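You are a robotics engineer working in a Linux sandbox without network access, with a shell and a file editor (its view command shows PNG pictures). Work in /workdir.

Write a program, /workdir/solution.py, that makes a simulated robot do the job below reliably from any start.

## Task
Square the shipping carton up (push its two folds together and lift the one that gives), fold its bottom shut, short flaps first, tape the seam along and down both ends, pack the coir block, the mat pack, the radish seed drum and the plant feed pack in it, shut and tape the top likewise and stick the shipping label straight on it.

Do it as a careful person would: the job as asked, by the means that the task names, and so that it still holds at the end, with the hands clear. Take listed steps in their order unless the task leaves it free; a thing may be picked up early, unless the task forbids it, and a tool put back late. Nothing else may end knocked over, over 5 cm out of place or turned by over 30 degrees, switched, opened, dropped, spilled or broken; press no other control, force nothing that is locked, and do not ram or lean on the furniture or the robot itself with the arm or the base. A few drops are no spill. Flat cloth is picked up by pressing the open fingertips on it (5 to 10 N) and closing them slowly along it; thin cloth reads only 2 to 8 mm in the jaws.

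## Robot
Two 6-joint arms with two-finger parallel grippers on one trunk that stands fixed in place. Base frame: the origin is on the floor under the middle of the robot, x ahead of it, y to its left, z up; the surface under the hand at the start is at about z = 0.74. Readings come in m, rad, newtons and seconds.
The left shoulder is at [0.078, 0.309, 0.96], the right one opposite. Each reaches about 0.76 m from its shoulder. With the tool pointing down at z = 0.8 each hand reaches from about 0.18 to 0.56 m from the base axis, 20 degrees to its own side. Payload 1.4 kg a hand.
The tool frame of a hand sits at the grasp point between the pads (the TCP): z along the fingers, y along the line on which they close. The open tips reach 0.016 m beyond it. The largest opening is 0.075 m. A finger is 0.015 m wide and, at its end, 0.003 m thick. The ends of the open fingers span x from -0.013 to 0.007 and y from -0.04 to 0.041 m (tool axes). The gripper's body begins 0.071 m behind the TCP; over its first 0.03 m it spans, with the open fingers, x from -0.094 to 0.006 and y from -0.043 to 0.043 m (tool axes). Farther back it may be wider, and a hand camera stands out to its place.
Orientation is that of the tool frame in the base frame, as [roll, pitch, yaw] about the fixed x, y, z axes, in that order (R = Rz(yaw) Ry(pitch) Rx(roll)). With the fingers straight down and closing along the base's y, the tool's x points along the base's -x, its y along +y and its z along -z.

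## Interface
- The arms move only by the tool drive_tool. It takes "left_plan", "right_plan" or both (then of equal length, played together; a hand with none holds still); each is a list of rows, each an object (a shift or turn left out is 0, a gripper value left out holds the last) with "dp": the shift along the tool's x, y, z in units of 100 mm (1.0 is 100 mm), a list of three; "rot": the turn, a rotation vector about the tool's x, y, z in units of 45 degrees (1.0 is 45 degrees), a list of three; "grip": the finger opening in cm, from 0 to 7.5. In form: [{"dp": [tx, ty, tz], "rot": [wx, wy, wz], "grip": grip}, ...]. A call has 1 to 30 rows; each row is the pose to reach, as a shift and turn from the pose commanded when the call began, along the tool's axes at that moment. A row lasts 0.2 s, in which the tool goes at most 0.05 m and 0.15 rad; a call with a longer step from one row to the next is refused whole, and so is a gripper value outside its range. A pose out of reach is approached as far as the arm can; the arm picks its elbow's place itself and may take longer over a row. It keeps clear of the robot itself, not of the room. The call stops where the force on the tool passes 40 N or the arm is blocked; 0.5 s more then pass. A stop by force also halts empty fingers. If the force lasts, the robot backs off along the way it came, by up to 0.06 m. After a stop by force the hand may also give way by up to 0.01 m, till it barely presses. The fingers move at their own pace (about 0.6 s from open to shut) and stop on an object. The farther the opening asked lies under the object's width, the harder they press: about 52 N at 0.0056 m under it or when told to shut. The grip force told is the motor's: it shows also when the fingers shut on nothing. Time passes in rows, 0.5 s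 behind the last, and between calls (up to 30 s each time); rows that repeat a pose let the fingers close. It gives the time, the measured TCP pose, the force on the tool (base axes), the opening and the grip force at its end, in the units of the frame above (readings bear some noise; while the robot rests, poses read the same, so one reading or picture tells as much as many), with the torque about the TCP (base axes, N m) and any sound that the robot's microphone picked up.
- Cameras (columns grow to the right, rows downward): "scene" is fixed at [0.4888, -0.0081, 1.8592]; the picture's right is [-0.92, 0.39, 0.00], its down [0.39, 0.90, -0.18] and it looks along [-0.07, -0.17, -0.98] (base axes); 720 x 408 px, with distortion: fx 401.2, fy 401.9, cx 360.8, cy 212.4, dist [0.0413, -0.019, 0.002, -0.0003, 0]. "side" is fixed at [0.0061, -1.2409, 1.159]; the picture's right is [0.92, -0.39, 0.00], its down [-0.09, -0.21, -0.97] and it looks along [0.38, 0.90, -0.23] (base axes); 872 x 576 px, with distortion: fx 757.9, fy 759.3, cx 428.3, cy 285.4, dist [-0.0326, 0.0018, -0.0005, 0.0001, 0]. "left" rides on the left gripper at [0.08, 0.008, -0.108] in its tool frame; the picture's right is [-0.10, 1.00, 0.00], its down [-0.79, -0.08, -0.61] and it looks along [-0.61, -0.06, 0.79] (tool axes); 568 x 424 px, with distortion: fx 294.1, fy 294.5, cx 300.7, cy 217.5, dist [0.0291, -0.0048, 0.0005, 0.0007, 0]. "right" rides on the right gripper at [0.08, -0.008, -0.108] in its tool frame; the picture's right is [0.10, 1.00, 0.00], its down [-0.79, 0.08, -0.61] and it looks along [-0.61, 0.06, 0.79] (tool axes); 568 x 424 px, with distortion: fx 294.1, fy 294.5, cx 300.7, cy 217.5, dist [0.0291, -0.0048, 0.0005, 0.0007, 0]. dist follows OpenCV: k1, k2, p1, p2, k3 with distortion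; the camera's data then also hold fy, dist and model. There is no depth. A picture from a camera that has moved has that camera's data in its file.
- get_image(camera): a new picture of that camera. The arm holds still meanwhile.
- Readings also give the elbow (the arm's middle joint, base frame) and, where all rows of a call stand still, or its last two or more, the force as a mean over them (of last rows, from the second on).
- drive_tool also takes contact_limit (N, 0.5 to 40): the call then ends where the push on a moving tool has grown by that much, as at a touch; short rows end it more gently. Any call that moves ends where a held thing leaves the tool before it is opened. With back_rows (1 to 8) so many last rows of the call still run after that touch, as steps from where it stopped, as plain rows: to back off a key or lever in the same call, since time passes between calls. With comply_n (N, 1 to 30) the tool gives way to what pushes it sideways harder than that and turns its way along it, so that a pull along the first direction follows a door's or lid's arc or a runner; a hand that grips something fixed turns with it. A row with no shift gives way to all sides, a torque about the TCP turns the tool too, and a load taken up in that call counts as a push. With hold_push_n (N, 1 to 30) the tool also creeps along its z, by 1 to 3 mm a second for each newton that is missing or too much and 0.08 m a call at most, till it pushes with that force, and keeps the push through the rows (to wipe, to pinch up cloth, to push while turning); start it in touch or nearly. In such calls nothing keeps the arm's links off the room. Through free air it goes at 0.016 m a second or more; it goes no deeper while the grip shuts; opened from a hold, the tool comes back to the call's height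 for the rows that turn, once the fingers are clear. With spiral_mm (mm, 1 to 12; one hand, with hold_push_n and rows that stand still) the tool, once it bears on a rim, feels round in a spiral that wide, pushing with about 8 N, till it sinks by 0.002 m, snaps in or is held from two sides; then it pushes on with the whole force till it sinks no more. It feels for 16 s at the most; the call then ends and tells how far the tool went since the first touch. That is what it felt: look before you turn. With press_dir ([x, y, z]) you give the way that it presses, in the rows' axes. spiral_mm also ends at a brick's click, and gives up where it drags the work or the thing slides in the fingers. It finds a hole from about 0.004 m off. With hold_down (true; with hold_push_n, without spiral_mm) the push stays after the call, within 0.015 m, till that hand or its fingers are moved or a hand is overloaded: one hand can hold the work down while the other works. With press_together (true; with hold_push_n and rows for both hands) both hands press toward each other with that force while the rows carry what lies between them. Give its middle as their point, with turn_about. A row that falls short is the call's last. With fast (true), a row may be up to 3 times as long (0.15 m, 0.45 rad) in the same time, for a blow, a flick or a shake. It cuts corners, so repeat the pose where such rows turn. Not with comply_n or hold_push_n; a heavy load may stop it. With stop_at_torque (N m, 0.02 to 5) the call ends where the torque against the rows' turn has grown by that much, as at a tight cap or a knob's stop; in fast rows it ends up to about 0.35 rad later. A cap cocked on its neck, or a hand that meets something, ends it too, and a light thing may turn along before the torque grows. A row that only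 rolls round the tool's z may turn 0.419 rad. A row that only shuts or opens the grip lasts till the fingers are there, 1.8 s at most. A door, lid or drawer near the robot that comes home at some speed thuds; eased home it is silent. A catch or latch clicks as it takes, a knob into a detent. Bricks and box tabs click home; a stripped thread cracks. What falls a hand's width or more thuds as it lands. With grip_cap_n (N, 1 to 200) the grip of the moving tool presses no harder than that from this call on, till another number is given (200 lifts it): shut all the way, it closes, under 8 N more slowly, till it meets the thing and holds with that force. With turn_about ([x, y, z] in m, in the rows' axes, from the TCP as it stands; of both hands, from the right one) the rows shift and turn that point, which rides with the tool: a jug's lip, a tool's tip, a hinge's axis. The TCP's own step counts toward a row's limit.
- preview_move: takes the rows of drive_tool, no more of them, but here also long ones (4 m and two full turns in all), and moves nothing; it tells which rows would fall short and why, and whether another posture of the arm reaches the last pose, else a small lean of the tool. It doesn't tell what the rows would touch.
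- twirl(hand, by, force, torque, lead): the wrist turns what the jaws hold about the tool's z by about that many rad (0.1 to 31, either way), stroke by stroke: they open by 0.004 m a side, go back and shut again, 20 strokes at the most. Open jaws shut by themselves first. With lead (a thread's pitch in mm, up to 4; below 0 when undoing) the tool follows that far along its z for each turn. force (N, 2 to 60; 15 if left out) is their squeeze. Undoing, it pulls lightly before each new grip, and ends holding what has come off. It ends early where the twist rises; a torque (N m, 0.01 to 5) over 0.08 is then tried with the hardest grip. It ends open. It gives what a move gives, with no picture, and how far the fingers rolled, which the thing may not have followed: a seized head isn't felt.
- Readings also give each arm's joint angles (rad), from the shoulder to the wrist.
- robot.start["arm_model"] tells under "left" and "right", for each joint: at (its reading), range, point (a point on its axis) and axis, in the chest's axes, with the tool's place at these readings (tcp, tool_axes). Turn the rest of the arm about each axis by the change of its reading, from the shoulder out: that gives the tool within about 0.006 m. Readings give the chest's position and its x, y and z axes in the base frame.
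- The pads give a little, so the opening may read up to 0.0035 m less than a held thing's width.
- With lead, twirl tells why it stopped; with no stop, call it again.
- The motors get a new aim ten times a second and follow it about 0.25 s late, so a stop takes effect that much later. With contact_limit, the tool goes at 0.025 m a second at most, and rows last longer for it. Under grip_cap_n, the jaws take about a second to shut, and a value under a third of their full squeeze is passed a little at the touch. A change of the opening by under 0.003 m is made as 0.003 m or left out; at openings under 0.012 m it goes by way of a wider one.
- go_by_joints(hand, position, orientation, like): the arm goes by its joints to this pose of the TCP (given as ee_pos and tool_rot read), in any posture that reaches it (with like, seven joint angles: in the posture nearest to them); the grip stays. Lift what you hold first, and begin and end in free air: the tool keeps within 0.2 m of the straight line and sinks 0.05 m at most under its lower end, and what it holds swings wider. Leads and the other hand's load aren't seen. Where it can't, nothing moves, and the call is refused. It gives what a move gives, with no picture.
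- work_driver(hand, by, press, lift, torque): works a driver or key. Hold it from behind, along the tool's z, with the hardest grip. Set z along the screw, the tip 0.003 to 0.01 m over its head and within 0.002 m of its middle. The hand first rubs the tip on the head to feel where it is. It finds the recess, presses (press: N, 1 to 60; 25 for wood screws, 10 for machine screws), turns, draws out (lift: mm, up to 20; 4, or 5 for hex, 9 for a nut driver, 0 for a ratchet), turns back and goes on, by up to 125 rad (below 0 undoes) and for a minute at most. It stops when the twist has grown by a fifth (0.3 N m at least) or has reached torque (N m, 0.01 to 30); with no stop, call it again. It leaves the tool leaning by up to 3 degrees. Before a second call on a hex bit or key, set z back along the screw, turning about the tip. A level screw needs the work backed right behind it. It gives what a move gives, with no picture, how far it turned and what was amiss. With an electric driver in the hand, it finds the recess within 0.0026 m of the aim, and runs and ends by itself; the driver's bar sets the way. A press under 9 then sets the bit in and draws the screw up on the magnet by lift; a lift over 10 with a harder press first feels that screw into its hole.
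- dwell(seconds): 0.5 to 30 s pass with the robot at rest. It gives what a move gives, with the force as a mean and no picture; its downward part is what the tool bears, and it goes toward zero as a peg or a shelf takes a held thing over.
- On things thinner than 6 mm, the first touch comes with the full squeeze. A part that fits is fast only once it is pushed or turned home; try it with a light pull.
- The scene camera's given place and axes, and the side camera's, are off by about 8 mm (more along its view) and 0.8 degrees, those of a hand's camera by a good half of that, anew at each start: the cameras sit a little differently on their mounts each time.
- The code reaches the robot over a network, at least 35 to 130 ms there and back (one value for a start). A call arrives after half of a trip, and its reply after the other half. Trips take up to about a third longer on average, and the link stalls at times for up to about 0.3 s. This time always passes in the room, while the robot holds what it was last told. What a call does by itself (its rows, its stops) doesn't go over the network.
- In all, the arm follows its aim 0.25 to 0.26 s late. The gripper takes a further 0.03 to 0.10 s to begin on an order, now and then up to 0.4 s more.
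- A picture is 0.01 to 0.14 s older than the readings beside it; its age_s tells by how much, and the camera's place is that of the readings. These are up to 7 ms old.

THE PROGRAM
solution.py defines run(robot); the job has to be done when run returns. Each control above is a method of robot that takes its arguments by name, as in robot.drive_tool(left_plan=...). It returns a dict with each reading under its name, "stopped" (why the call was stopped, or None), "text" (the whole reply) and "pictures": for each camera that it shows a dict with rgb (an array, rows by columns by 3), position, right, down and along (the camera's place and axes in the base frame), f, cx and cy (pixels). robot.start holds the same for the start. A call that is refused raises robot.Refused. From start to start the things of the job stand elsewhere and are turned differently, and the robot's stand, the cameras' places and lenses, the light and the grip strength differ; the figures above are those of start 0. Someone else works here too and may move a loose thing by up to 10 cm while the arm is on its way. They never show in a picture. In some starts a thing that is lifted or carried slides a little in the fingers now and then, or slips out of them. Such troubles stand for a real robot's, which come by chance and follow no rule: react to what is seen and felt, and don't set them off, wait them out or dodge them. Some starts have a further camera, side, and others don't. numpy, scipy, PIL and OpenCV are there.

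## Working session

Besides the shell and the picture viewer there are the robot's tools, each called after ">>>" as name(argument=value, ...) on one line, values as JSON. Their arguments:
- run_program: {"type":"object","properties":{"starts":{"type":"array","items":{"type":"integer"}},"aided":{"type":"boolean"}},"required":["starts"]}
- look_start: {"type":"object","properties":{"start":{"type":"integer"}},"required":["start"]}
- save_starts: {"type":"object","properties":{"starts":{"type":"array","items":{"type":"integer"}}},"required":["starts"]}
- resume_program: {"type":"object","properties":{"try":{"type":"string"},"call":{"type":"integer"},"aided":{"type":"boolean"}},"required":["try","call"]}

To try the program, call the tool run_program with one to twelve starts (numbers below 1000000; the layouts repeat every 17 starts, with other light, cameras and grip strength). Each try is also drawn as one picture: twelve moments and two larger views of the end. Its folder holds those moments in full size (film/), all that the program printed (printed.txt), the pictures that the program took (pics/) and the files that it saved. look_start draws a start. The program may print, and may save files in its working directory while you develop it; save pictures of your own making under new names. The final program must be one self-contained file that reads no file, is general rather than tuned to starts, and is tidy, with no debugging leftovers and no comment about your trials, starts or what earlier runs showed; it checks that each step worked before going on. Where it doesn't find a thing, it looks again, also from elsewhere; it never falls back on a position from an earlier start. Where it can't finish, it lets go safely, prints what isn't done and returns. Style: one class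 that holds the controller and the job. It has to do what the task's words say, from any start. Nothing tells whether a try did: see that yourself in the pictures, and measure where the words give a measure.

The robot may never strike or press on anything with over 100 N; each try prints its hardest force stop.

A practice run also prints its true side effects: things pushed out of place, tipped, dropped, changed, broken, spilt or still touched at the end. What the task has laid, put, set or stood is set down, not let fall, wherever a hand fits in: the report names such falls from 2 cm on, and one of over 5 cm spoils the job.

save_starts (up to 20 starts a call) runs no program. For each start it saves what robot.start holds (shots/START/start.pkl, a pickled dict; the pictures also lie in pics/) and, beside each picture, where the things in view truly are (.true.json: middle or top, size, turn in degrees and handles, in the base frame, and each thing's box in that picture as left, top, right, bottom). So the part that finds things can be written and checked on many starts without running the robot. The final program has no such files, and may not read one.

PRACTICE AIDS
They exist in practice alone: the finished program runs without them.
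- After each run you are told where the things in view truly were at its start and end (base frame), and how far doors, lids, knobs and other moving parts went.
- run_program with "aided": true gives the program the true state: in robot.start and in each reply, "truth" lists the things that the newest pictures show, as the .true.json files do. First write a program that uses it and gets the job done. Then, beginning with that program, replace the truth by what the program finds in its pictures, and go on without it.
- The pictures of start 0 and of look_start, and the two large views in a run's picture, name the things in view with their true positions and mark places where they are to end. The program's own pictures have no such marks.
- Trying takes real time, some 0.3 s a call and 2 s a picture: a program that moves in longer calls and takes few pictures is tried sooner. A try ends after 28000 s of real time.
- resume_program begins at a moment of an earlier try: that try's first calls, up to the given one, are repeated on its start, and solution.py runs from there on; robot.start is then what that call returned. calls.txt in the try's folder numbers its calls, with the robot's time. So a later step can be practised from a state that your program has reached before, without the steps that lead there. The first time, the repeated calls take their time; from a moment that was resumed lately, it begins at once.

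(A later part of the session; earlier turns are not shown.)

>>> run_program(starts=[0,1,11,12,13,14,15,16], aided=true)

```text
start 0: the program ran to its end; ended at 669 s after 403 calls; force stops 7, the hardest at 52 N; side effects: none; picture: runs/072_start0/film.png
truly, at the start (base frame, m): shipping carton middle [0.417, -0.068, 0.741], turned -89.0 degrees; coir block middle [0.435, 0.126, 0.756], turned -72.0 degrees; shipping carton inside top [0.373, -0.069, 0.818], turned -89.0 degrees; mat pack middle [0.63, 0.001, 0.754], turned -98.0 degrees; radish seed drum middle [0.63, -0.273, 0.762], turned -25.0 degrees; plant feed pack middle [0.45, -0.371, 0.761], turned -70.0 degrees; shipping label middle [0.535, 0.134, 0.815], turned -81.0 degrees; shipping carton right bottom flap middle [0.337, -0.25, 0.744], turned to -0.0 degrees (shut 90.0, open 0.0); green tape gun middle [0.514, -0.481, 0.769], turned 0.0 degrees; shipping carton back bottom flap middle [0.332, -0.22, 0.75], turned to 0.0 degrees (shut 90.0, open 0.0); shipping carton right wall middle [0.422, -0.248, 0.744], turned to 2.0 degrees (shut 90.0, open 0.0); shipping carton back wall middle [0.421, -0.218, 0.75], turned to 178.0 degrees (shut 90.0, open 0.0); label feeder middle [0.561, 0.138, 0.777], turned -81.0 degrees; shipping carton right top flap middle [0.507, -0.246, 0.744], turned to -0.0 degrees (shut 90.0, open 0.0)
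truly, at the end (base frame, m): shipping carton middle [0.425, -0.099, 0.741], turned -88.0 degrees; coir block middle [0.391, 0.178, 0.756], turned -20.0 degrees; shipping carton inside top [0.38, -0.1, 0.818], turned -88.0 degrees; mat pack middle [0.333, -0.417, 0.754], turned 159.0 degrees; radish seed drum middle [0.63, -0.273, 0.762], turned -25.0 degrees; plant feed pack middle [0.327, -0.57, 0.761], turned -45.0 degrees; shipping label middle [0.535, 0.134, 0.815], turned -81.0 degrees
truly, parts that move: shipping carton right bottom flap turns from 90 (shut) to 0 (open) degrees: -0 at the start, -0 to 0.2 on the way, 0.1 at the end; shipping carton back bottom flap turns from 90 (shut) to 0 (open) degrees: 0 at the start, 0 to 0.1 on the way, 0.1 at the end; shipping carton right wall turns from 90 (shut) to 0 (open) degrees: 2 at the start, 2 to 2 on the way, 2 at the end; shipping carton back wall turns from 90 (shut) to 0 (open) degrees: 178 at the start, 178 to 178 on the way, 178 at the end; shipping carton right top flap turns from 90 (shut) to 0 (open) degrees: -0 at the start, -0 to -0 on the way, 0 at the end; shipping carton front bottom flap turns from 90 (shut) to 0 (open) degrees: 0 at the start, 0 to 0.2 on the way, 0.2 at the end; shipping carton left bottom flap turns from 90 (shut) to 0 (open) degrees: 0 at the start, 0 to 0.1 on the way, 0.1 at the end; shipping carton left wall turns from 90 (shut) to 0 (open) degrees: 2 at the start, 2 to 2 on the way, 2 at the end
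While squaring the carton: a move was cut short: stopped in row 3 (left hand): the force on the tool passed its limit at 40 N (the readings are from after the stop); the commanded pose is now the measured one.
While squaring the carton: a move was cut short: stopped in row 3 (left hand): the force on the tool passed its limit at 42 N (the readings are from after the stop); the commanded pose is now the measured one.
While squaring the carton: a move was cut short: stopped in row 4 (left hand): the force on the tool passed its limit at 42 N (the readings are from after the stop); the commanded pose is now the measured one.
While squaring the carton: a move was cut short: stopped in row 4 (left hand): the force on the tool passed its limit at 45 N (the readings are from after the stop); the commanded pose is now the measured one.
While squaring the carton: a move was cut short: stopped in row 4 (left hand): the force on the tool passed its limit at 48 N (the readings are from after the stop); the commanded pose is now the measured one.
While squaring the carton: a move was cut short: stopped in row 3 (left hand): the force on the tool passed its limit at 40 N (the readings are from after the stop); the commanded pose is now the measured one.
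While squaring the carton: a move was cut short: stopped in row 4 (left hand): the force on the tool passed its limit at 52 N (the readings are from after the stop); the commanded pose is now the measured one.
Stopped, because squaring the carton does not work. Not done: the bottom, packing the coir block, packing the mat pack, packing the radish seed drum, packing the plant feed pack, the top, the label.

start 1: the program ran to its end; ended at 518 s after 279 calls; force stops 0; side effects: none; picture: runs/072_start1/film.png
truly, at the start (base frame, m): shipping carton middle [0.48, 0.073, 0.741], turned -76.0 degrees; coir block middle [0.695, 0.125, 0.755], turned 68.0 degrees; shipping carton inside top [0.437, 0.062, 0.818], turned -76.0 degrees; mat pack middle [0.532, 0.293, 0.753], turned -153.0 degrees; radish seed drum middle [0.747, -0.077, 0.761], turned -159.0 degrees; plant feed pack middle [0.726, -0.174, 0.76], turned -60.0 degrees; shipping label middle [0.405, 0.374, 0.815], turned -76.0 degrees; label feeder middle [0.43, 0.38, 0.777], turned -76.0 degrees; shipping carton back bottom flap middle [0.43, -0.094, 0.75], turned to 0.0 degrees (shut 90.0, open 0.0); shipping carton front bottom flap middle [0.394, 0.051, 0.741], turned to 0.0 degrees (shut 90.0, open 0.0); shipping carton left bottom flap middle [0.39, 0.081, 0.748], turned to 0.0 degrees (shut 90.0, open 0.0); shipping carton right bottom flap middle [0.441, -0.122, 0.744], turned to -0.0 degrees (shut 90.0, open 0.0); shipping carton left wall middle [0.473, 0.102, 0.748], turned to 2.0 degrees (shut 90.0, open 0.0); shipping carton left top flap middle [0.555, 0.123, 0.748], turned to 0.0 degrees (shut 90.0, open 0.0); shipping carton back wall middle [0.516, -0.073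, 0.75], turned to 178.0 degrees (shut 90.0, open 0.0); shipping carton right wall middle [0.524, -0.102, 0.744], turned to 2.0 degrees (shut 90.0, open 0.0)
truly, at the end (base frame, m): shipping carton middle [0.49, 0.09, 0.741], turned -89.0 degrees; coir block middle [0.351, 0.499, 0.755], turned 19.0 degrees; shipping carton inside top [0.446, 0.09, 0.818], turned -89.0 degrees; mat pack middle [0.532, 0.293, 0.753], turned -153.0 degrees; radish seed drum middle [0.721, -0.084, 0.764], turned -90.0 degrees; plant feed pack middle [0.457, -0.301, 0.76], turned -91.0 degrees; shipping label middle [0.405, 0.374, 0.815], turned -76.0 degrees; label feeder middle [0.43, 0.38, 0.777], turned -76.0 degrees
truly, parts that move: shipping carton back bottom flap turns from 90 (shut) to 0 (open) degrees: 0 at the start, 0 to 0 on the way, 0 at the end; shipping carton front bottom flap turns from 90 (shut) to 0 (open) degrees: 0 at the start, 0 to 0 on the way, 0 at the end; shipping carton left bottom flap turns from 90 (shut) to 0 (open) degrees: 0 at the start, 0 to 0 on the way, 0 at the end; shipping carton right bottom flap turns from 90 (shut) to 0 (open) degrees: -0 at the start, -0 to -0 on the way, -0 at the end; shipping carton left wall turns from 90 (shut) to 0 (open) degrees: 2 at the start, 2 to 2 on the way, 2 at the end; shipping carton left top flap turns from 90 (shut) to 0 (open) degrees: 0 at the start, 0 to 0 on the way, 0 at the end; shipping carton back wall turns from 90 (shut) to 0 (open) degrees: 178 at the start, 178 to 178 on the way, 178 at the end; shipping carton right wall turns from 90 (shut) to 0 (open) degrees: 2 at the start, 2 to 2 on the way, 2 at the end
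While moving the coir block aside: the coir block is not in the fingers.
While moving the radish seed drum aside: the radish seed drum has moved.
While moving the radish seed drum aside: the radish seed drum has moved.
While moving the radish seed drum aside: the radish seed drum has moved.
While moving the radish seed drum aside: the radish seed drum has moved.
While moving the radish seed drum aside: the radish seed drum has moved.
Stopped, because moving the radish seed drum aside does not work. Not done: the bottom, packing the coir block, packing the mat pack, packing the radish seed drum, packing the plant feed pack, the top, the label.

start 11: the program ran to its end; ended at 1737 s after 909 calls; force stops 0; side effects: none; picture: runs/072_start11/film.png
truly, at the start (base frame, m): shipping carton middle [0.524, -0.202, 0.745], turned -132.0 degrees; coir block middle [0.466, 0.05, 0.76], turned -96.0 degrees; shipping carton inside top [0.491, -0.172, 0.822], turned -132.0 degrees; mat pack middle [0.65, 0.02, 0.758], turned -40.0 degrees; radish seed drum middle [0.59, -0.411, 0.766], turned 154.0 degrees; plant feed pack middle [0.67, -0.48, 0.765], turned 170.0 degrees; shipping label middle [0.692, 0.147, 0.819], turned -76.0 degrees; green tape gun middle [0.412, -0.643, 0.773], turned 14.0 degrees; shipping carton right wall middle [0.403, -0.336, 0.748], turned to 2.0 degrees (shut 90.0, open 0.0); shipping carton right bottom flap middle [0.34, -0.278, 0.748], turned to -0.0 degrees (shut 90.0, open 0.0); shipping carton right top flap middle [0.466, -0.392, 0.748], turned to -0.0 degrees (shut 90.0, open 0.0); shipping carton back wall middle [0.423, -0.313, 0.754], turned to 178.0 degrees (shut 90.0, open 0.0); shipping carton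 back bottom flap middle [0.357, -0.253, 0.754], turned to 0.0 degrees (shut 90.0, open 0.0); shipping carton back top flap middle [0.489, -0.373, 0.754], turned to 0.0 degrees (shut 90.0, open 0.0)
truly, at the end (base frame, m): shipping carton middle [0.389, -0.166, 0.869], turned -17.0 degrees; coir block middle [0.317, -0.515, 0.76], turned 141.0 degrees; shipping carton inside top [0.412, -0.093, 0.914], turned -17.0 degrees; mat pack middle [0.493, 0.278, 0.758], turned -5.0 degrees; radish seed drum middle [0.379, -0.469, 0.768], turned 178.0 degrees; plant feed pack middle [0.275, -0.618, 0.765], turned 124.0 degrees; shipping label middle [0.692, 0.147, 0.819], turned -76.0 degrees; green tape gun middle [0.407, -0.646, 0.773], turned 16.0 degrees
truly, parts that move: shipping carton right wall turns from 90 (shut) to 0 (open) degrees: 2 at the start, 2 to 135 on the way, 88.9 at the end; shipping carton right bottom flap turns from 90 (shut) to 0 (open) degrees: -0 at the start, -0 to 139.2 on the way, 86.4 at the end; shipping carton right top flap turns from 90 (shut) to 0 (open) degrees: -0 at the start, -0 to 1.4 on the way, 1.2 at the end; shipping carton back wall turns from 90 (shut) to 0 (open) degrees: 178 at the start, 45 to 178 on the way, 91.1 at the end; shipping carton back bottom flap turns from 90 (shut) to 0 (open) degrees: 0 at the start, -6.4 to 53.7 on the way, 25.4 at the end; shipping carton back top flap turns from 90 (shut) to 0 (open) degrees: 0 at the start, -20.8 to 2.2 on the way, -7.8 at the end; shipping carton front bottom flap turns from 90 (shut) to 0 (open) degrees: 0 at the start, -2.1 to 90.4 on the way, 53.1 at the end; shipping carton left bottom flap turns from 90 (shut) to 0 (open) degrees: 0 at the start, -0.6 to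 135.5 on the way, 88 at the end
While squaring the carton: a move was cut short: stopped in row 11 (right hand): the arm was blocked; the commanded pose is now the measured one.
While taping the bottom: the carton has moved.
While taping the bottom: the roller has left its track.
While taping the bottom: the carton has moved.
While taping the bottom: the carton has moved.
While standing the carton bottom up at -24 degrees: the carton has moved.
Stopped, because standing the carton bottom up at -24 degrees does not work. Not done: the bottom, packing the coir block, packing the mat pack, packing the radish seed drum, packing the plant feed pack, the top, the label.

start 12: the program ran to its end; ended at 1429 s after 804 calls; force stops 0; side effects: none; picture: runs/072_start12/film.png
truly, at the start (base frame, m): shipping carton middle [0.415, -0.01, 0.738], turned -89.0 degrees; coir block middle [0.475, 0.163, 0.753], turned -179.0 degrees; shipping carton inside top [0.371, -0.011, 0.815], turned -89.0 degrees; mat pack middle [0.62, 0.004, 0.751], turned 102.0 degrees; radish seed drum middle [0.506, -0.35, 0.759], turned 34.0 degrees; plant feed pack middle [0.653, -0.276, 0.758], turned 137.0 degrees; shipping label middle [0.408, 0.3, 0.812], turned -89.0 degrees; shipping carton left bottom flap middle [0.33, 0.018, 0.745], turned to 0.0 degrees (shut 90.0, open 0.0); shipping carton front bottom flap middle [0.326, -0.012, 0.738], turned to 0.0 degrees (shut 90.0, open 0.0); shipping carton left wall middle [0.415, 0.02, 0.745], turned to 2.0 degrees (shut 90.0, open 0.0); shipping carton left top flap middle [0.499, 0.022, 0.745], turned to 0.0 degrees (shut 90.0, open 0.0); shipping carton front top flap middle [0.504, -0.008, 0.738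], turned to 0.0 degrees (shut 90.0, open 0.0); label feeder middle [0.434, 0.3, 0.774], turned -89.0 degrees; shipping carton back bottom flap middle [0.33, -0.162, 0.747], turned to 0.0 degrees (shut 90.0, open 0.0); shipping carton back wall middle [0.418, -0.16, 0.747], turned to 178.0 degrees (shut 90.0, open 0.0); shipping carton right bottom flap middle [0.334, -0.192, 0.741], turned to -0.0 degrees (shut 90.0, open 0.0)
truly, at the end (base frame, m): shipping carton middle [0.391, -0.099, 0.789], turned 159.0 degrees; shipping label middle [0.417, -0.004, 0.841], turned -111.0 degrees
truly, parts that move: shipping carton left bottom flap turns from 90 (shut) to 0 (open) degrees: 0 at the start, 0 to 135.9 on the way, 89.7 at the end; shipping carton front bottom flap turns from 90 (shut) to 0 (open) degrees: 0 at the start, -2.2 to 90.4 on the way, 90 at the end; shipping carton left wall turns from 90 (shut) to 0 (open) degrees: 2 at the start, 2 to 135 on the way, 89.9 at the end; shipping carton left top flap turns from 90 (shut) to 0 (open) degrees: 0 at the start, 0 to 134.9 on the way, 90 at the end; shipping carton front top flap turns from 90 (shut) to 0 (open) degrees: 0 at the start, -5.7 to 90.3 on the way, 90.2 at the end; shipping carton back bottom flap turns from 90 (shut) to 0 (open) degrees: 0 at the start, -9.6 to 90.3 on the way, 90.1 at the end; shipping carton back wall turns from 90 (shut) to 0 (open) degrees: 178 at the start, 45 to 178 on the way, 90.1 at the end; shipping carton right bottom flap turns from 90 (shut) to 0 (open) degrees: -0 at the start, -0 to 135.9 on the way, 89.7 at the end
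While taping the bottom: the roller has left its track.
The carton is packed, taped and labelled.

start 13: the program ran to its end; ended at 613 s after 359 calls; force stops 7, the hardest at 45 N; side effects: none; picture: runs/072_start13/film.png
truly, at the start (base frame, m): shipping carton middle [0.357, 0.069, 0.746], turned -65.0 degrees; coir block middle [0.573, 0.121, 0.76], turned 124.0 degrees; shipping carton inside top [0.317, 0.05, 0.823], turned -65.0 degrees; mat pack middle [0.624, 0.254, 0.758], turned -16.0 degrees; radish seed drum middle [0.411, -0.24, 0.766], turned 164.0 degrees; plant feed pack middle [0.562, -0.191, 0.765], turned -114.0 degrees; shipping label middle [0.405, 0.307, 0.82], turned -102.0 degrees; shipping carton back bottom flap middle [0.341, -0.104, 0.755], turned to 0.0 degrees (shut 90.0, open 0.0); shipping carton right bottom flap middle [0.358, -0.13, 0.749], turned to -0.0 degrees (shut 90.0, open 0.0); shipping carton left wall middle [0.344, 0.097, 0.753], turned to 2.0 degrees (shut 90.0, open 0.0); shipping carton left bottom flap middle [0.268, 0.06, 0.753], turned to 0.0 degrees (shut 90.0, open 0.0); shipping carton back wall middle [0.421, -0.066, 0.755], turned to 178.0 degrees (shut 90.0, open 0.0); shipping carton left top flap middle [0.421, 0.133, 0.753], turned to 0.0 degrees (shut 90.0, open 0.0); shipping carton right wall middle [0.434, -0.094, 0.749], turned to 2.0 degrees (shut 90.0, open 0.0); shipping carton front bottom flap middle [0.277, 0.031, 0.746], turned to 0.0 degrees (shut 90.0, open 0.0); shipping carton front top flap middle [0.437, 0.107, 0.746], turned to 0.0 degrees (shut 90.0, open 0.0)
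truly, at the end (base frame, m): shipping carton middle [0.412, 0.007, 0.746], turned -76.0 degrees; coir block middle [0.366, 0.469, 0.76], turned -150.0 degrees; shipping carton inside top [0.369, -0.004, 0.823], turned -76.0 degrees; mat pack middle [0.624, 0.254, 0.758], turned -16.0 degrees; radish seed drum middle [0.425, -0.526, 0.766], turned 121.0 degrees; plant feed pack middle [0.547, -0.373, 0.765], turned 171.0 degrees; shipping label middle [0.405, 0.307, 0.82], turned -102.0 degrees; green tape gun middle [0.323, -0.42, 0.773], turned 50.0 degrees
truly, parts that move: shipping carton back bottom flap turns from 90 (shut) to 0 (open) degrees: 0 at the start, 0 to 0 on the way, 0 at the end; shipping carton right bottom flap turns from 90 (shut) to 0 (open) degrees: -0 at the start, -0 to -0 on the way, -0 at the end; shipping carton left wall turns from 90 (shut) to 0 (open) degrees: 2 at the start, 2 to 2 on the way, 2 at the end; shipping carton left bottom flap turns from 90 (shut) to 0 (open) degrees: 0 at the start, 0 to 0 on the way, 0 at the end; shipping carton back wall turns from 90 (shut) to 0 (open) degrees: 178 at the start, 178 to 178 on the way, 178 at the end; shipping carton left top flap turns from 90 (shut) to 0 (open) degrees: 0 at the start, 0 to 0 on the way, 0 at the end; shipping carton right wall turns from 90 (shut) to 0 (open) degrees: 2 at the start, 2 to 2 on the way, 2 at the end; shipping carton front bottom flap turns from 90 (shut) to 0 (open) degrees: 0 at the start, 0 to 0.1 on the way, 0.1 at the end
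While squaring the carton: a move was cut short: stopped in row 7 (left hand): the force on the tool passed its limit at 40 N (the readings are from after the stop); the commanded pose is now the measured one.
While squaring the carton: a move was cut short: stopped in row 9 (left hand): the force on the tool passed its limit at 44 N (the readings are from after the stop); the commanded pose is now the measured one.
While squaring the carton: a move was cut short: stopped in row 9 (left hand): the force on the tool passed its limit at 44 N (the readings are from after the stop); the commanded pose is now the measured one.
While squaring the carton: a move was cut short: stopped in row 10 (left hand): the force on the tool passed its limit at 43 N (the readings are from after the stop); the commanded pose is now the measured one.
While squaring the carton: a move was cut short: stopped in row 9 (left hand): the force on the tool passed its limit at 42 N (the readings are from after the stop); the commanded pose is now the measured one.
While squaring the carton: a move was cut short: stopped in row 10 (left hand): the force on the tool passed its limit at 45 N (the readings are from after the stop); the commanded pose is now the measured one.
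While squaring the carton: a move was cut short: stopped in row 9 (left hand): the force on the tool passed its limit at 43 N (the readings are from after the stop); the commanded pose is now the measured one.
Stopped, because squaring the carton does not work. Not done: the bottom, packing the coir block, packing the mat pack, packing the radish seed drum, packing the plant feed pack, the top, the label.

start 14: the program ran to its end; ended at 625 s after 354 calls; force stops 0; side effects: none; picture: runs/072_start14/film.png
truly, at the start (base frame, m): shipping carton middle [0.437, -0.041, 0.736], turned -87.0 degrees; coir block middle [0.507, 0.211, 0.75], turned -125.0 degrees; shipping carton inside top [0.392, -0.043, 0.812], turned -87.0 degrees; mat pack middle [0.327, 0.182, 0.748], turned 13.0 degrees; radish seed drum middle [0.554, -0.322, 0.756], turned -87.0 degrees; plant feed pack middle [0.271, -0.253, 0.755], turned -43.0 degrees; shipping label middle [0.404, 0.372, 0.809], turned -101.0 degrees; shipping carton back bottom flap middle [0.355, -0.195, 0.745], turned to 0.0 degrees (shut 90.0, open 0.0); shipping carton front bottom flap middle [0.348, -0.045, 0.736], turned to 0.0 degrees (shut 90.0, open 0.0); shipping carton left bottom flap middle [0.35, -0.015, 0.742], turned to 0.0 degrees (shut 90.0, open 0.0); shipping carton right bottom flap middle [0.36, -0.224, 0.738], turned to -0.0 degrees (shut 90.0, open 0.0); label feeder middle [0.43, 0.367, 0.771], turned -101.0 degrees; shipping carton back wall middle [0.443, -0.191, 0.745], turned to 178.0 degrees (shut 90.0, open 0.0); shipping carton left wall middle [0.435, -0.011, 0.742], turned to 2.0 degrees (shut 90.0, open 0.0); shipping carton right wall middle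 [0.445, -0.221, 0.738], turned to 2.0 degrees (shut 90.0, open 0.0); shipping carton back top flap middle [0.532, -0.187, 0.745], turned to 0.0 degrees (shut 90.0, open 0.0)
truly, at the end (base frame, m): shipping carton middle [0.246, -0.035, 0.859], turned -38.0 degrees; coir block middle [0.522, 0.25, 0.75], turned 174.0 degrees; shipping carton inside top [0.288, 0.019, 0.915], turned -38.0 degrees; mat pack middle [0.327, 0.182, 0.748], turned 13.0 degrees; radish seed drum middle [0.554, -0.322, 0.756], turned -87.0 degrees; plant feed pack middle [0.23, -0.15, 0.755], turned -53.0 degrees; shipping label middle [0.404, 0.372, 0.809], turned -101.0 degrees; green tape gun middle [0.366, -0.485, 0.763], turned 51.0 degrees; label feeder middle [0.43, 0.367, 0.771], turned -101.0 degrees
truly, parts that move: shipping carton back bottom flap turns from 90 (shut) to 0 (open) degrees: 0 at the start, -76.2 to 24.5 on the way, -38.3 at the end; shipping carton front bottom flap turns from 90 (shut) to 0 (open) degrees: 0 at the start, -2.2 to 67.6 on the way, 37.8 at the end; shipping carton left bottom flap turns from 90 (shut) to 0 (open) degrees: 0 at the start, 0 to 138.5 on the way, 84 at the end; shipping carton right bottom flap turns from 90 (shut) to 0 (open) degrees: -0 at the start, -0 to 136 on the way, 87.4 at the end; shipping carton back wall turns from 90 (shut) to 0 (open) degrees: 178 at the start, 45 to 178 on the way, 88.7 at the end; shipping carton left wall turns from 90 (shut) to 0 (open) degrees: 2 at the start, 2 to 135 on the way, 91.3 at the end; shipping carton right wall turns from 90 (shut) to 0 (open) degrees: 2 at the start, 2 to 135 on the way, 91.3 at the end; shipping carton back top flap turns from 90 (shut) to 0 (open) degrees: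 0 at the start, -21.8 to 2.4 on the way, -9.8 at the end
While moving the plant feed pack aside: a move was cut short: stopped in row 6 (right hand): the held thing left the tool; the commanded pose is now the measured one.
While looking at the carton: the carton is not to be made out.
While looking at the carton: the carton is not to be made out.
While looking at the carton: the carton is not to be made out.
Stopped, because looking at the carton does not work. Not done: the bottom, packing the coir block, packing the mat pack, packing the radish seed drum, packing the plant feed pack, the top, the label.

start 15: the program ran to its end; ended at 461 s after 236 calls; force stops 0; side effects: none; picture: runs/072_start15/film.png
truly, at the start (base frame, m): shipping carton middle [0.463, 0.052, 0.747], turned -71.0 degrees; coir block middle [0.679, 0.22, 0.761], turned 120.0 degrees; shipping carton inside top [0.421, 0.038, 0.823], turned -71.0 degrees; mat pack middle [0.56, 0.253, 0.759], turned 26.0 degrees; radish seed drum middle [0.702, 0.031, 0.767], turned -50.0 degrees; plant feed pack middle [0.73, -0.052, 0.766], turned 47.0 degrees; shipping label middle [0.32, 0.48, 0.82], turned -105.0 degrees; label feeder middle [0.346, 0.473, 0.782], turned -105.0 degrees; shipping carton left wall middle [0.453, 0.081, 0.753], turned to 2.0 degrees (shut 90.0, open 0.0); shipping carton left bottom flap middle [0.373, 0.053, 0.753], turned to 0.0 degrees (shut 90.0, open 0.0); shipping carton left top flap middle [0.533, 0.109, 0.753], turned to 0.0 degrees (shut 90.0, open 0.0); shipping carton front bottom flap middle [0.379, 0.023, 0.747], turned to 0.0 degrees (shut 90.0, open 0.0); shipping carton front top flap middle [0.547, 0.081, 0.747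], turned to 0.0 degrees (shut 90.0, open 0.0); shipping carton right bottom flap middle [0.441, -0.146, 0.749], turned to -0.0 degrees (shut 90.0, open 0.0); shipping carton back bottom flap middle [0.428, -0.118, 0.756], turned to 0.0 degrees (shut 90.0, open 0.0); shipping carton back wall middle [0.512, -0.089, 0.756], turned to 178.0 degrees (shut 90.0, open 0.0)
truly, at the end (base frame, m): shipping carton middle [0.45, 0.05, 0.747], turned -67.0 degrees; coir block middle [0.343, 0.324, 0.761], turned -145.0 degrees; shipping carton inside top [0.409, 0.032, 0.824], turned -67.0 degrees; mat pack middle [0.471, 0.348, 0.759], turned 6.0 degrees; radish seed drum middle [0.702, 0.03, 0.767], turned -50.0 degrees; plant feed pack middle [0.73, -0.052, 0.766], turned 47.0 degrees; shipping label middle [0.32, 0.48, 0.82], turned -105.0 degrees; label feeder middle [0.346, 0.473, 0.782], turned -105.0 degrees
truly, parts that move: shipping carton left wall turns from 90 (shut) to 0 (open) degrees: 2 at the start, 2 to 2 on the way, 2 at the end; shipping carton left bottom flap turns from 90 (shut) to 0 (open) degrees: 0 at the start, 0 to 0 on the way, 0 at the end; shipping carton left top flap turns from 90 (shut) to 0 (open) degrees: 0 at the start, 0 to 0.4 on the way, 0.4 at the end; shipping carton front bottom flap turns from 90 (shut) to 0 (open) degrees: 0 at the start, 0 to 0 on the way, 0 at the end; shipping carton front top flap turns from 90 (shut) to 0 (open) degrees: 0 at the start, 0 to 0 on the way, -0 at the end; shipping carton right bottom flap turns from 90 (shut) to 0 (open) degrees: -0 at the start, -0 to -0 on the way, -0 at the end; shipping carton back bottom flap turns from 90 (shut) to 0 (open) degrees: 0 at the start, 0 to 0 on the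 way, 0 at the end; shipping carton back wall turns from 90 (shut) to 0 (open) degrees: 178 at the start, 178 to 178 on the way, 178 at the end
Stopped, because moving the radish seed drum aside does not work. Not done: the bottom, packing the coir block, packing the mat pack, packing the radish seed drum, packing the plant feed pack, the top, the label.

start 16: the program ran to its end; ended at 1536 s after 850 calls; force stops 0; side effects: none; picture: runs/072_start16/film.png
truly, at the start (base frame, m): shipping carton middle [0.373, 0.052, 0.739], turned -93.0 degrees; coir block middle [0.603, 0.196, 0.753], turned -59.0 degrees; shipping carton inside top [0.329, 0.055, 0.816], turned -93.0 degrees; mat pack middle [0.315, 0.254, 0.751], turned -161.0 degrees; radish seed drum middle [0.562, 0.098, 0.759], turned 90.0 degrees; plant feed pack middle [0.514, -0.251, 0.758], turned 127.0 degrees; shipping label middle [0.488, 0.332, 0.813], turned -91.0 degrees; shipping carton back bottom flap middle [0.277, -0.093, 0.748], turned to 0.0 degrees (shut 90.0, open 0.0); shipping carton back wall middle [0.365, -0.097, 0.748], turned to 178.0 degrees (shut 90.0, open 0.0); shipping carton front bottom flap middle [0.285, 0.057, 0.739], turned to 0.0 degrees (shut 90.0, open 0.0); shipping carton left bottom flap middle [0.29, 0.087, 0.746], turned to 0.0 degrees (shut 90.0, open 0.0); shipping carton left wall middle [0.375, 0.082, 0.746], turned to 2.0 degrees (shut 90.0, open 0.0); shipping carton back top flap middle [0.454, -0.102, 0.748], turned to 0.0 degrees (shut 90.0, open 0.0); shipping carton front top flap middle [0.462, 0.048, 0.739], turned to 0.0 degrees (shut 90.0, open 0.0); shipping carton left top flap middle [0.46, 0.078, 0.746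], turned to 0.0 degrees (shut 90.0, open 0.0); label feeder middle [0.514, 0.332, 0.775], turned -91.0 degrees
truly, at the end (base frame, m): shipping carton middle [0.398, -0.127, 0.864], turned -25.0 degrees; coir block middle [0.603, 0.196, 0.753], turned -59.0 degrees; shipping carton inside top [0.43, -0.058, 0.908], turned -25.0 degrees; mat pack middle [0.315, 0.254, 0.751], turned -161.0 degrees; radish seed drum middle [0.374, 0.447, 0.759], turned 30.0 degrees; plant feed pack middle [0.417, -0.325, 0.758], turned 176.0 degrees; shipping label middle [0.488, 0.332, 0.813], turned -91.0 degrees
truly, parts that move: shipping carton back bottom flap turns from 90 (shut) to 0 (open) degrees: 0 at the start, -9.7 to 90.4 on the way, 52.8 at the end; shipping carton back wall turns from 90 (shut) to 0 (open) degrees: 178 at the start, 45 to 178 on the way, 88.3 at the end; shipping carton front bottom flap turns from 90 (shut) to 0 (open) degrees: 0 at the start, -2.5 to 27.8 on the way, 13.6 at the end; shipping carton left bottom flap turns from 90 (shut) to 0 (open) degrees: 0 at the start, 0 to 131.6 on the way, 88.5 at the end; shipping carton left wall turns from 90 (shut) to 0 (open) degrees: 2 at the start, 2 to 135 on the way, 91.7 at the end; shipping carton back top flap turns from 90 (shut) to 0 (open) degrees: 0 at the start, 0 to 18.8 on the way, 7.9 at the end; shipping carton front top flap turns from 90 (shut) to 0 (open) degrees: 0 at the start, -3.9 to 1.4 on the way, 0.2 at the end; shipping carton left top flap turns from 90 (shut) to 0 (open) degrees: 0 at the start, -1.4 to 0 on the way, -1.4 at the end
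While taping the bottom: the roller has left its track.
While taping the bottom: the roller has left its track.
While taping the bottom: the roller is not where it should be.
Stopped, because taping the bottom does not work. Not done: the bottom, packing the coir block, packing the mat pack, packing the radish seed drum, packing the plant feed pack, the top, the label.
```

```bash
cd /workdir && cat S L bx tl rs && cat src/60_carton.py
```

```text
#!/bin/bash
# S [run] : step-level log of the last (or given) run
d=$(ls -d /workdir/runs/${1:-}* | tail -1); grep -E "^(>>|==|TROUBLE|EXC|DONE|real)|   (carton|confirm|guesses|work|squaring|calibrated|check)|stopped :" $d/log.txt | sed 's/^== \([0-9]*\).*/   =\1/; s/(the readings are from after the stop)//; s/play:[0-9]* //g; s/send:[0-9]* *//g; s/a move was cut short: //' | grep -v "! stopped" | cut -c1-${CUT:-170}
#!/bin/bash
# L [mark] : compact log of the last run + montage
CROP=${CROP:-250,80,680,460} W=${W:-330} C=${C:-4} N=${N:-8} ./show $1 | uniq | grep -v "^   rate\|^   pair" | cut -c1-${CUT:-220}
#!/bin/bash
# bx RUN : true carton state at the end of each step
d=$(ls -d /workdir/runs/${1:-}* | tail -1); awk '/^>>/{t=$0} /  box /{b=$0} /^TROUBLE/{x=" !"} /^==/{sub(/ *box /,"",b); print $2, substr(t,4,34) x, b; x=""}' $d/log.txt | sed 's/the //g; s/, /,/g; s/0\././g'
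#!/bin/bash
d=$(ls -d /workdir/runs/${1:-}* | tail -1); sed -n '/check roller/,/check tape\|TROUBLE/p' $d/log.txt | grep -E "^   (roll|hover|landed|check)|TROUB|box" | sed 's/0\.0*\([1-9]\)/.\0/g; s/\.0\././g; s/, /,/g; s/b:[0-9,-]* //' | tr -s ' ' | tr '\n' '|'; echo
#!/usr/bin/env python3
# rs RUN MARK : writes st.py (state for a resume) and tells the call number
import sys,pickle,glob,zlib
d=glob.glob(f'/workdir/runs/{sys.argv[1]}*')[0]; b=open(f'{d}/mark_{sys.argv[2]}.pk','rb').read()
open('/workdir/st.py','w').write(f'STATE={b!r}\n'); print(d,'call',pickle.loads(zlib.decompress(b))[0])

    # ------------------------------------------------------------ squaring and turning the carton

    def slide(self, name, goal, offsets):
        """Presses fingertips on a thing and slides it to a goal. The offsets are theirs from its origin, halfway."""
        thing, parts, runs = self.things[name], vec(0, 0, 0.25, 0.5, 0.75, 1, 1), {}
        turn = wrap(heading(goal.R[:, 0]) - heading(thing.R[:, 0]))
        places = thing.p + parts[:, None] * (goal.p - thing.p)
        for hand, offset in offsets.items():
            tips = places + rot(Z, (parts - 0.5) * turn) @ offset + vec(0.035, 0, 0, 0, 0, 0, 0.035)[:, None] * Z
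            outward, (tilt, roll) = heading(tips - arm_foot(hand)), grid(range(0, 86, 5), range(-90, 91, 45))
            R = leaning(outward, tilt[:, None], outward + roll[:, None])
            runs[hand] = self.rate(hand, tips - R @ TIP, R, 0.0, ((tilt - 15) / 40) ** 2 + (roll / 90) ** 2,
                                   ("table",), (name, "arm"), spare=0.15)[0].ways
        self.travel(**{hand: run[0]._replace(grip=0.0) for hand, run in runs.items()})
        self.confirm(name, *runs)
        self.move(0.05, **{hand: [run[1], run[1]._replace(push=-9 * Z)] for hand, run in runs.items()})
        self.move(0.06, **{hand: [b._replace(push=3 * unit(b.p - a.p) - 9 * Z) for a, b in zip(run[1:], run[2:-1])]
                           for hand, run in runs.items()})
        self.move(0.06, **{hand: run[-2:] + [self.raised(hand, run[-1], 0.03)] for hand, run in runs.items()})
        self.note(name, *[changed(thing, p=p, R=rot(Z, part * turn) @ thing.R) for p, part in zip(places, parts) if part])

    def square_up(self, force=26):
        """Pushes the two folds together, lifts the one that gives, and bends the creases far enough to stay square."""
        carton = self.things["carton"]
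        u, yaw = carton.R[:, 0], heading(carton.R[:, 0])
        lifter, roll = "right" if yaw < 0 else "left", wrap(yaw + 90, 180)
        fold = vec(*carton.p[:2], self.table_z + CARD) - (LENGTH + WIDTH * cos(carton.angle)) / 2 * u

        def corner(angle):
            return fold + (LENGTH + WIDTH * cos(angle)) * u + WIDTH * sin(angle) * Z

        def stop(angle, push=ZERO, off=ZERO):
            return by_tip(fold - 0.003 * u + off, leaning(yaw, 30 + angle / 8, roll), 0.0, push)

        def astride(angle, push=ZERO, off=ZERO):
            """One finger lies on the back wall, the other pushes the corner."""
            tilt = np.interp(angle, (10, 45, 110, 150), (10, 25, 28, 15))
            R, drop = leaning(yaw, -tilt, roll) @ rot(Y, -min(angle / 3, 15)), 0.06 * sin(tilt)
            beyond = max(-drop * sin(tilt) / cos(tilt), (CARD - (drop - CARD) * cos(angle)) / sin(angle))
            point = corner(angle) + (beyond - 0.03 * cos(tilt)) * u + (CARD - drop / 2) * Z - TIP_RADIUS * R[:, 2]
            return by_tip(point + off, R, 0.06, push)

        def beside(angle, push=ZERO, off=ZERO):
            R = leaning(yaw, 3, roll) @ rot(Y, -min(angle / 3, 15))
            return by_tip(corner(angle) + (0.003 + angle / 15000) * u - 0.003 * Z + off, R, 0.0, push)

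        def go(speed, stops=(), lifts=(), hold=0):
            ways = {OTHER[lifter]: list(map(ease_stop, stops)), lifter: list(map(ease_lift, lifts))}
            self.move(speed, hold=hold, **{hand: some for hand, some in ways.items() if some})

        def bend(hold, angles, down=0.0):
            forces = [max(4, 0 if down else 190 / angle) * unit(fold - corner(angle)) for angle in angles]
            go(0.05, [stop(angle, -(f @ u) * u - 3 * Z) for angle, f in zip(angles, forces)],
               [hold(angle, f - down * angle / 100 * Z) for angle, f in zip(angles, forces)])

        ease_stop = self.easer(OTHER[lifter], [stop(2, off=0.05 * Z - 0.015 * u), stop(100)], range(-25, 1, 5))
        ease_lift = self.easer(lifter, [beside(2, off=0.05 * Z + 0.015 * u), beside(85), astride(90), astride(136)], range(-15, 1, 5))
        flat, start = carton.angle < 14, max(carton.angle, 20)
        self.travel(**{OTHER[lifter]: ease_stop(stop(carton.angle, off=0.05 * Z - 0.02 * u)),
                       lifter: ease_lift(beside(2, off=0.05 * Z + 0.015 * u) if flat else astride(start, off=0.035 * (u + Z)))})
        self.confirm("carton", *SIDE)
        self.settle(*SIDE)
        go(0.05, [stop(carton.angle, -Z, -0.015 * u), stop(carton.angle, 3 * flat * u - 2 * Z)],
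           [beside(1, -Z, 0.015 * u), beside(1, -3 * u - Z)] if flat else ())
        if flat:
            go(0.04, [stop(2, force * u - 3 * Z)], [beside(2, -force * u)])
            go(0.02, lifts=[beside(11, -force * u)])
            bend(beside, (20, 30, 45, 60, 75, 85))
            go(0.1, [stop(2, -2 * Z)], [beside(angle, off=off * u) for angle, off in ((75, 0), (60, 0), (45, 0), (30, 0.005), (25, 0.03))])
            go(0.1, lifts=[beside(25, off=0.03 * u + 0.06 * Z), astride(40, off=0.03 * (u + Z))], hold=2)
        go(0.06, lifts=[astride(start + 8, off=0.018 * u), astride(start, off=0.01 * u)])
        bend(astride, np.linspace(start + 10, 100, 6), 4)
        go(0.1, [stop(60, off=0.05 * Z - 0.025 * u)])
        self.note("carton", changed(carton, angle=110, p=(fold + corner(110)) / 2))
        self.stow(OTHER[lifter], outward=35)
        go(0.05, lifts=[astride(angle, -u - 5 * Z) for angle in (112, 124, 136)])
        self.wait(15)
        go(0.06, lifts=[astride(angle, off=off * (u + Z)) for angle, off in ((130, 0), (110, 0.003), (95, 0.006), (85, 0.012), (80, 0.04))])
        self.note("carton", *[changed(carton, angle=angle, p=(fold + corner(angle)) / 2) for angle in (135, 85)])

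    def carry_carton(self, end, spot, yaw):
        """Takes the carton by a long flap of one end and stands it, with that end up, at a spot or as nearly so as a hand can."""
        carton = self.things["carton"]
        opening, plates = end * carton.R[:, 1], carton_plates(carton)
        points = np.vstack([lattice(plate) for plate in plates.values()])
        axis, tip = unit(np.cross(opening, Z)), np.arccos(min(opening[2], 1)) / DEG

        def plan(choice):
            (ease, hand, wall, turn), stages = choice, []
            shift, turn = spot + 0.03 * ease * unit(arm_foot(hand)[:2] - spot) - carton.p[:2], turn + SIDE[hand] * min(30 * ease, 40)
            lifts = vec(0, 0.01, 0.015, 0.015, 0.012, 0, -0.002) + tip / 90 * vec(0, 0.003, 0.008, 0.017, 0.015, 0, 0)
            sags = vec(0, 5, 6, 6, 6, 5, 0) + tip / 90 * vec(13, 7, 3, 2, 1, 1, 0)
            for raised, part, lift, sag in zip((0, 0.3, 0.62, 0.85, 1, 1, 1), (0, 0.1, 0.3, 0.6, 1, 1, 1), lifts, sags):
                R = rot(Z, part * turn) @ rot(axis, raised * tip) @ carton.R
                p = vec(*carton.p[:2] + part * shift, self.table_z + lift - (points @ R[2]).min())
                stages.append(changed(carton, p=p, R=R, flaps=carton.flaps | {(wall, end): carton.flaps.get((wall, end), 0) - sag}))
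            flaps = [placed([carton_plates(stage)[wall, end]], stage.p, stage.R)[0] for stage in stages[:1] + stages + stages[-1:]]
            pitch, flip = (a[:, None] for a in grid(range(-25, 71, 5), (0, 180)))
            slant, aside = -end * cos(flip) * pitch, cos(flip) * np.interp(pitch, (25, 50, 70), (0, 0.03, 0.022))
            along = FLAP / 2 + vec(0.035, *[-0.017] * len(stages), 0.03)
            axes = np.array([flap.axes for flap in flaps])
            p = np.array([flap.centre for flap in flaps]) + apply(axes, end * along[:, None] * Y + aside[..., None] * X)
            best = self.rate(hand, p, axes @ rot(Z, slant) @ rot(X, 90 * end) @ rot(Z, flip), 0.04,
                             (slant[:, 0] / 50) ** 2 + abs(turn) / 180 + ease * (1.5 if tip > 45 else 6), ignore=("carton", "arm"))[0]
            return changed(best, hand=hand, stages=stages)

        grasps = list(product(SIDE, [wall for wall in LONG if carton.R[2] @ plates[wall].centre > -0.03],
                              wrap(yaw - heading(carton.R[:, 0]) + vec(0, 180))))
        best = cheapest(lambda ease: cheapest(plan, [(ease, *grasp) for grasp in grasps]), (0, 1, 3), 2.5)
        log('   carry', best.hand, best.index // 2 * 5 - 25, best.index % 2, best.cost, best.room, best.gap, best.stages[-1].p)
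        hand, (before, first, *ways, after) = best.hand, best.ways
        self.make_way(OTHER[hand], best.balls)
        self.travel(**{hand: before._replace(grip=0.04)})
        self.confirm("carton", hand)
        self.move(0.06, **{hand: first})
        self.set_grip(hand, 0)
        if self.gap(hand) < 0.001 and not self.rehearsal:
            raise Trouble("the flap is not in the fingers")
        self.move(0.1, **{hand: ways[:-2]})
        self.note("carton", *best.stages)
        self.move(0.04, **{hand: ways[-2:]})
        self.set_grip(hand, 0.04)
        self.move(**{hand: after})

    def tumble(self, work, turn=90, twist=0):
        """Squeezes the carton between its long walls and sets it at the work's spot, turned about the line between the hands.

        Two fingertips of the right hand drive it, the left hand is the pivot.
        """
        carton, parts = self.things["carton"], vec(0, 0, 0.22, 0.5, 0.78, 1, 1)
        yaw = wrap(heading(carton.R[:, 2]) - 45, 180) - 45
        frames = rot(Z, yaw + parts * (work.yaw - yaw))
        turned, across = frames @ rot(Y, parts * turn) @ frames[0].T @ carton.R, frames[..., 1]
        points = np.vstack([lattice(plate) for plate in carton_plates(carton).values()])
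        lows = (turned @ points.T)[:, 2].min(1) - vec(0, 0.02, 0.02, 0.02, 0.02, 0.02, -0.002)
        middles = np.c_[carton.p[:2] + parts[:, None] * (work.spot - carton.p[:2]), self.table_z - lows]
        axles, reach = middles + 0.012 * turned[..., 1], (WIDTH / 2 + CARD + TIP_RADIUS) * across
        start, first, last = (a[:, None] for a in grid(range(50, 81, 5), *[range(0, 31, 5)] * 2))
        slant = first + (last - first) * np.linspace(0, 1, len(parts)) ** 3
        R = frames @ rot(Y, start + parts * turn) @ rot(X, twist - 90) @ rot(Y, slant)
        drive = self.rate("right", axles - reach - R @ TIP, R, 0.075, ((slant / 15) ** 2).mean(1), ignore=("carton", "arm"))[0]
        R = leaning(*(a[:, None] for a in grid(range(-90, -40, 10), range(40, 90, 10), range(0, 360, 30))))
        effort, R = (4 * R[:, 0, 1, 1]) ** 2 + (3 * R[:, 0, 1, 0] + 0.6) ** 2, frames @ R
        pivot = self.rate("left", axles + reach - R @ TIP, R, 0.0, effort, ignore=("carton", "arm"))[0]
        log('turn', start[drive.index], first[drive.index], last[drive.index], drive.cost, pivot.cost)

        def ways(steps, force=0.0, off=0.0):
            return {hand: [Way(way.p + off * out, way.R, grip, -force * out) for way, out in zip(plan.ways, SIDE[hand] * across)][steps]
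                    for hand, plan, grip in (("left", pivot, 0.0), ("right", drive, 0.075))}

        self.travel(**{hand: way[0] for hand, way in ways(slice(1), off=0.025).items()})
        self.confirm("carton", *SIDE)
        self.settle(*SIDE)
        self.move(0.04, **ways(slice(1), 12))
        self.move(0.08, **ways(slice(1, 4), 12))
        self.move(0.08, **ways(slice(4, -1), 12))
        self.move(0.05, **ways(slice(-1, None), 12))
        self.move(0.04, **ways(slice(-1, None)))
        self.move(0.06, **ways(slice(-1, None), off=0.025))
        self.note("carton", *[changed(carton, p=p + 0.002 * Z, R=R) for p, R in zip(middles, turned)])

    # ------------------------------------------------------------ folding

    def lid(self):
        """The upper face of the standing carton: its middle, and axes along the seam (away), to its left and up."""
        carton = self.things["carton"]
        yaw = wrap(heading(carton.R[:, 0]) + 45, 180) - 45
        p, R = carton.p + (HEIGHT + CARD) / 2 * Z, rot(Z, yaw)
        return Record(p=p, R=R, yaw=yaw, end=1 if carton.R[2, 1] > 0 else -1, at=lambda *local: p + R @ vec(*local))

    def wall_toward(self, way):
        carton = self.things["carton"]
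        return max(WALLS, key=lambda wall: way @ carton.R @ carton_plates(carton)[wall].axes[:, 2])

    def with_flap(self, wall, angle):
        carton = self.things["carton"]
        return changed(carton, flaps={**carton.flaps, (wall, self.lid().end): angle})

    def on_flap(self, wall, angle, radius=0.055, off=0.0):
        """Where a fingertip is that touches a flap folded by angle, and the way that it pushes."""
        carton, end = self.with_flap(wall, angle), self.lid().end
        flap = placed([carton_plates(carton)[wall, end]], carton.p, carton.R)[0]
        return flap.centre + flap.axes @ vec(0, end * (radius - FLAP / 2), 0.006 + off), -flap.axes[:, 2]

    def fold_pair(self, walls, angle, deepest, force, way_at):
        """Both hands lead opposite flaps round their creases in step, pushing as hard as the card needs."""
        for stroke in range(14):
            target = min(max(angle, 1) + (22 if stroke else 11), deepest)
            ways = {hand: way_at(hand, target) for hand in SIDE}
            pushes = {hand: force * min(target / 25, 1) * self.on_flap(wall, (angle + 2 * target) / 3, 0)[1] for hand, wall in walls.items()}
            self.move(0.05, **{hand: ways[hand]._replace(push=pushes[hand]) for hand in SIDE})
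            reached = []
            for hand, wall in walls.items():
                hinge, inward = self.on_flap(wall, 0, 0, -0.006)
                arm = self.on_flap(wall, target)[0] + self.pose(hand).p - ways[hand].p - hinge
                reached.append(np.arctan2(arm @ inward, arm[2]) / DEG + 6)
            angle = np.mean(reached)
            log('   fold', round(target), np.round(reached), force)
            force = np.clip(force + np.clip((target - angle) / 10, -1, 1.5), 2, 16)
            if angle > deepest - 5:
                return
        raise Trouble("the flaps do not fold")

    def fold_flaps(self):
        """Folds the flaps on the left and right and holds them there a while, since the card springs back.

        Each flap starts between open jaws, where the outer pad pushes it without sliding.
        """
        walls = {hand: self.wall_toward(side * Y) for hand, side in SIDE.items()}
        short = walls["left"] in SHORT
        deepest, seconds = (137, 15) if short else (92, 10)
        starts = {hand: self.things["carton"].flaps.get((wall, self.lid().end), 0) for hand, wall in walls.items()}

        def plain(hand, angle, off=0.0, up=0.0):
            inward, side = heading(self.on_flap(walls[hand], 0)[1]), SIDE[hand]
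            tilt = np.interp(angle, (100, 150), (18, 3)) if short else np.interp(angle, (15, 50), (18, 48))
            grip = np.interp(angle, (92, 110) if short else (40, 60), (0.04, 0)) * (up < 0.05)
            R = leaning(inward, tilt, inward + 90 * side) @ rot(Y, angle / 12 - 22)
            apart = ZERO if short else 0.015 * min(angle / 45, 1) * rot(Z, inward - 90)[:, 0]
            return by_tip(self.on_flap(walls[hand], angle, 0.06, off - 0.003)[0] + up * Z - grip / 2 * side * R[:, 1] + apart, R, grip)

        def way_at(hand, *where):
            return eased[hand](plain(hand, *where))

        eased = {hand: self.easer(hand, [plain(hand, 0, 0.015, 0.045), plain(hand, 50), plain(hand, deepest), plain(hand, deepest / 3, 0, 0.05)],
                                  range(-25, 16, 5), range(-20, 21, 10), range(-10, 11, 5)) for hand in SIDE}
        self.travel(**{hand: way_at(hand, start, 0.015, 0.045) for hand, start in starts.items()})
        self.confirm("carton", *SIDE)
        self.move(0.06, **{hand: way_at(hand, start, 0.015) for hand, start in starts.items()})
        self.fold_pair(walls, min(starts.values()), deepest, 4.5 if short else 6.5, way_at)
        self.wait(seconds)
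        self.move(0.08, **{hand: [way_at(hand, 0.7 * deepest)._replace(grip=0.0), way_at(hand, deepest / 3, 0, 0.05)] for hand in SIDE})
        for wall in walls.values():
            self.things["carton"] = changed(self.with_flap(wall, 0.6 * deepest), angle=88)

    def hold_flaps(self):
        """The left hand presses both long flaps down, one finger on each."""
        lid, carton = self.lid(), self.things["carton"]
        walls = [self.wall_toward(side * lid.R[:, 1]) for side in (1, -1)]
        start = min(np.mean([carton.flaps[wall, lid.end] for wall in walls]), 60)

        def way_at(angle, force, up=0.0):
            a, b = (self.on_flap(wall, angle, 0.058)[0] for wall in walls)
            return by_tip((a + b) / 2 - 0.03 * lid.R[:, 0] + up * Z, lid.R @ leaning(0, 25, 0), min(norm(a - b) - 0.004, 0.075), -force * Z)

        ways = [way_at(start, 0, 0.03)._replace(grip=0.075)] + [way_at(start + part * (90 - start), 20 * part) for part in np.linspace(0, 1, 4)]
        above, *ways = map(self.easer("left", ways, range(-40, 11, 5), range(-20, 21, 10), range(-10, 11, 5)), ways)
        self.travel(left=above)
        self.confirm("carton", "left")
        self.sight_roller()
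        self.move(0.04, left=ways)
        self.things["carton"] = changed(carton, flaps=carton.flaps | {(wall, lid.end): 90 for wall in WALLS})
```

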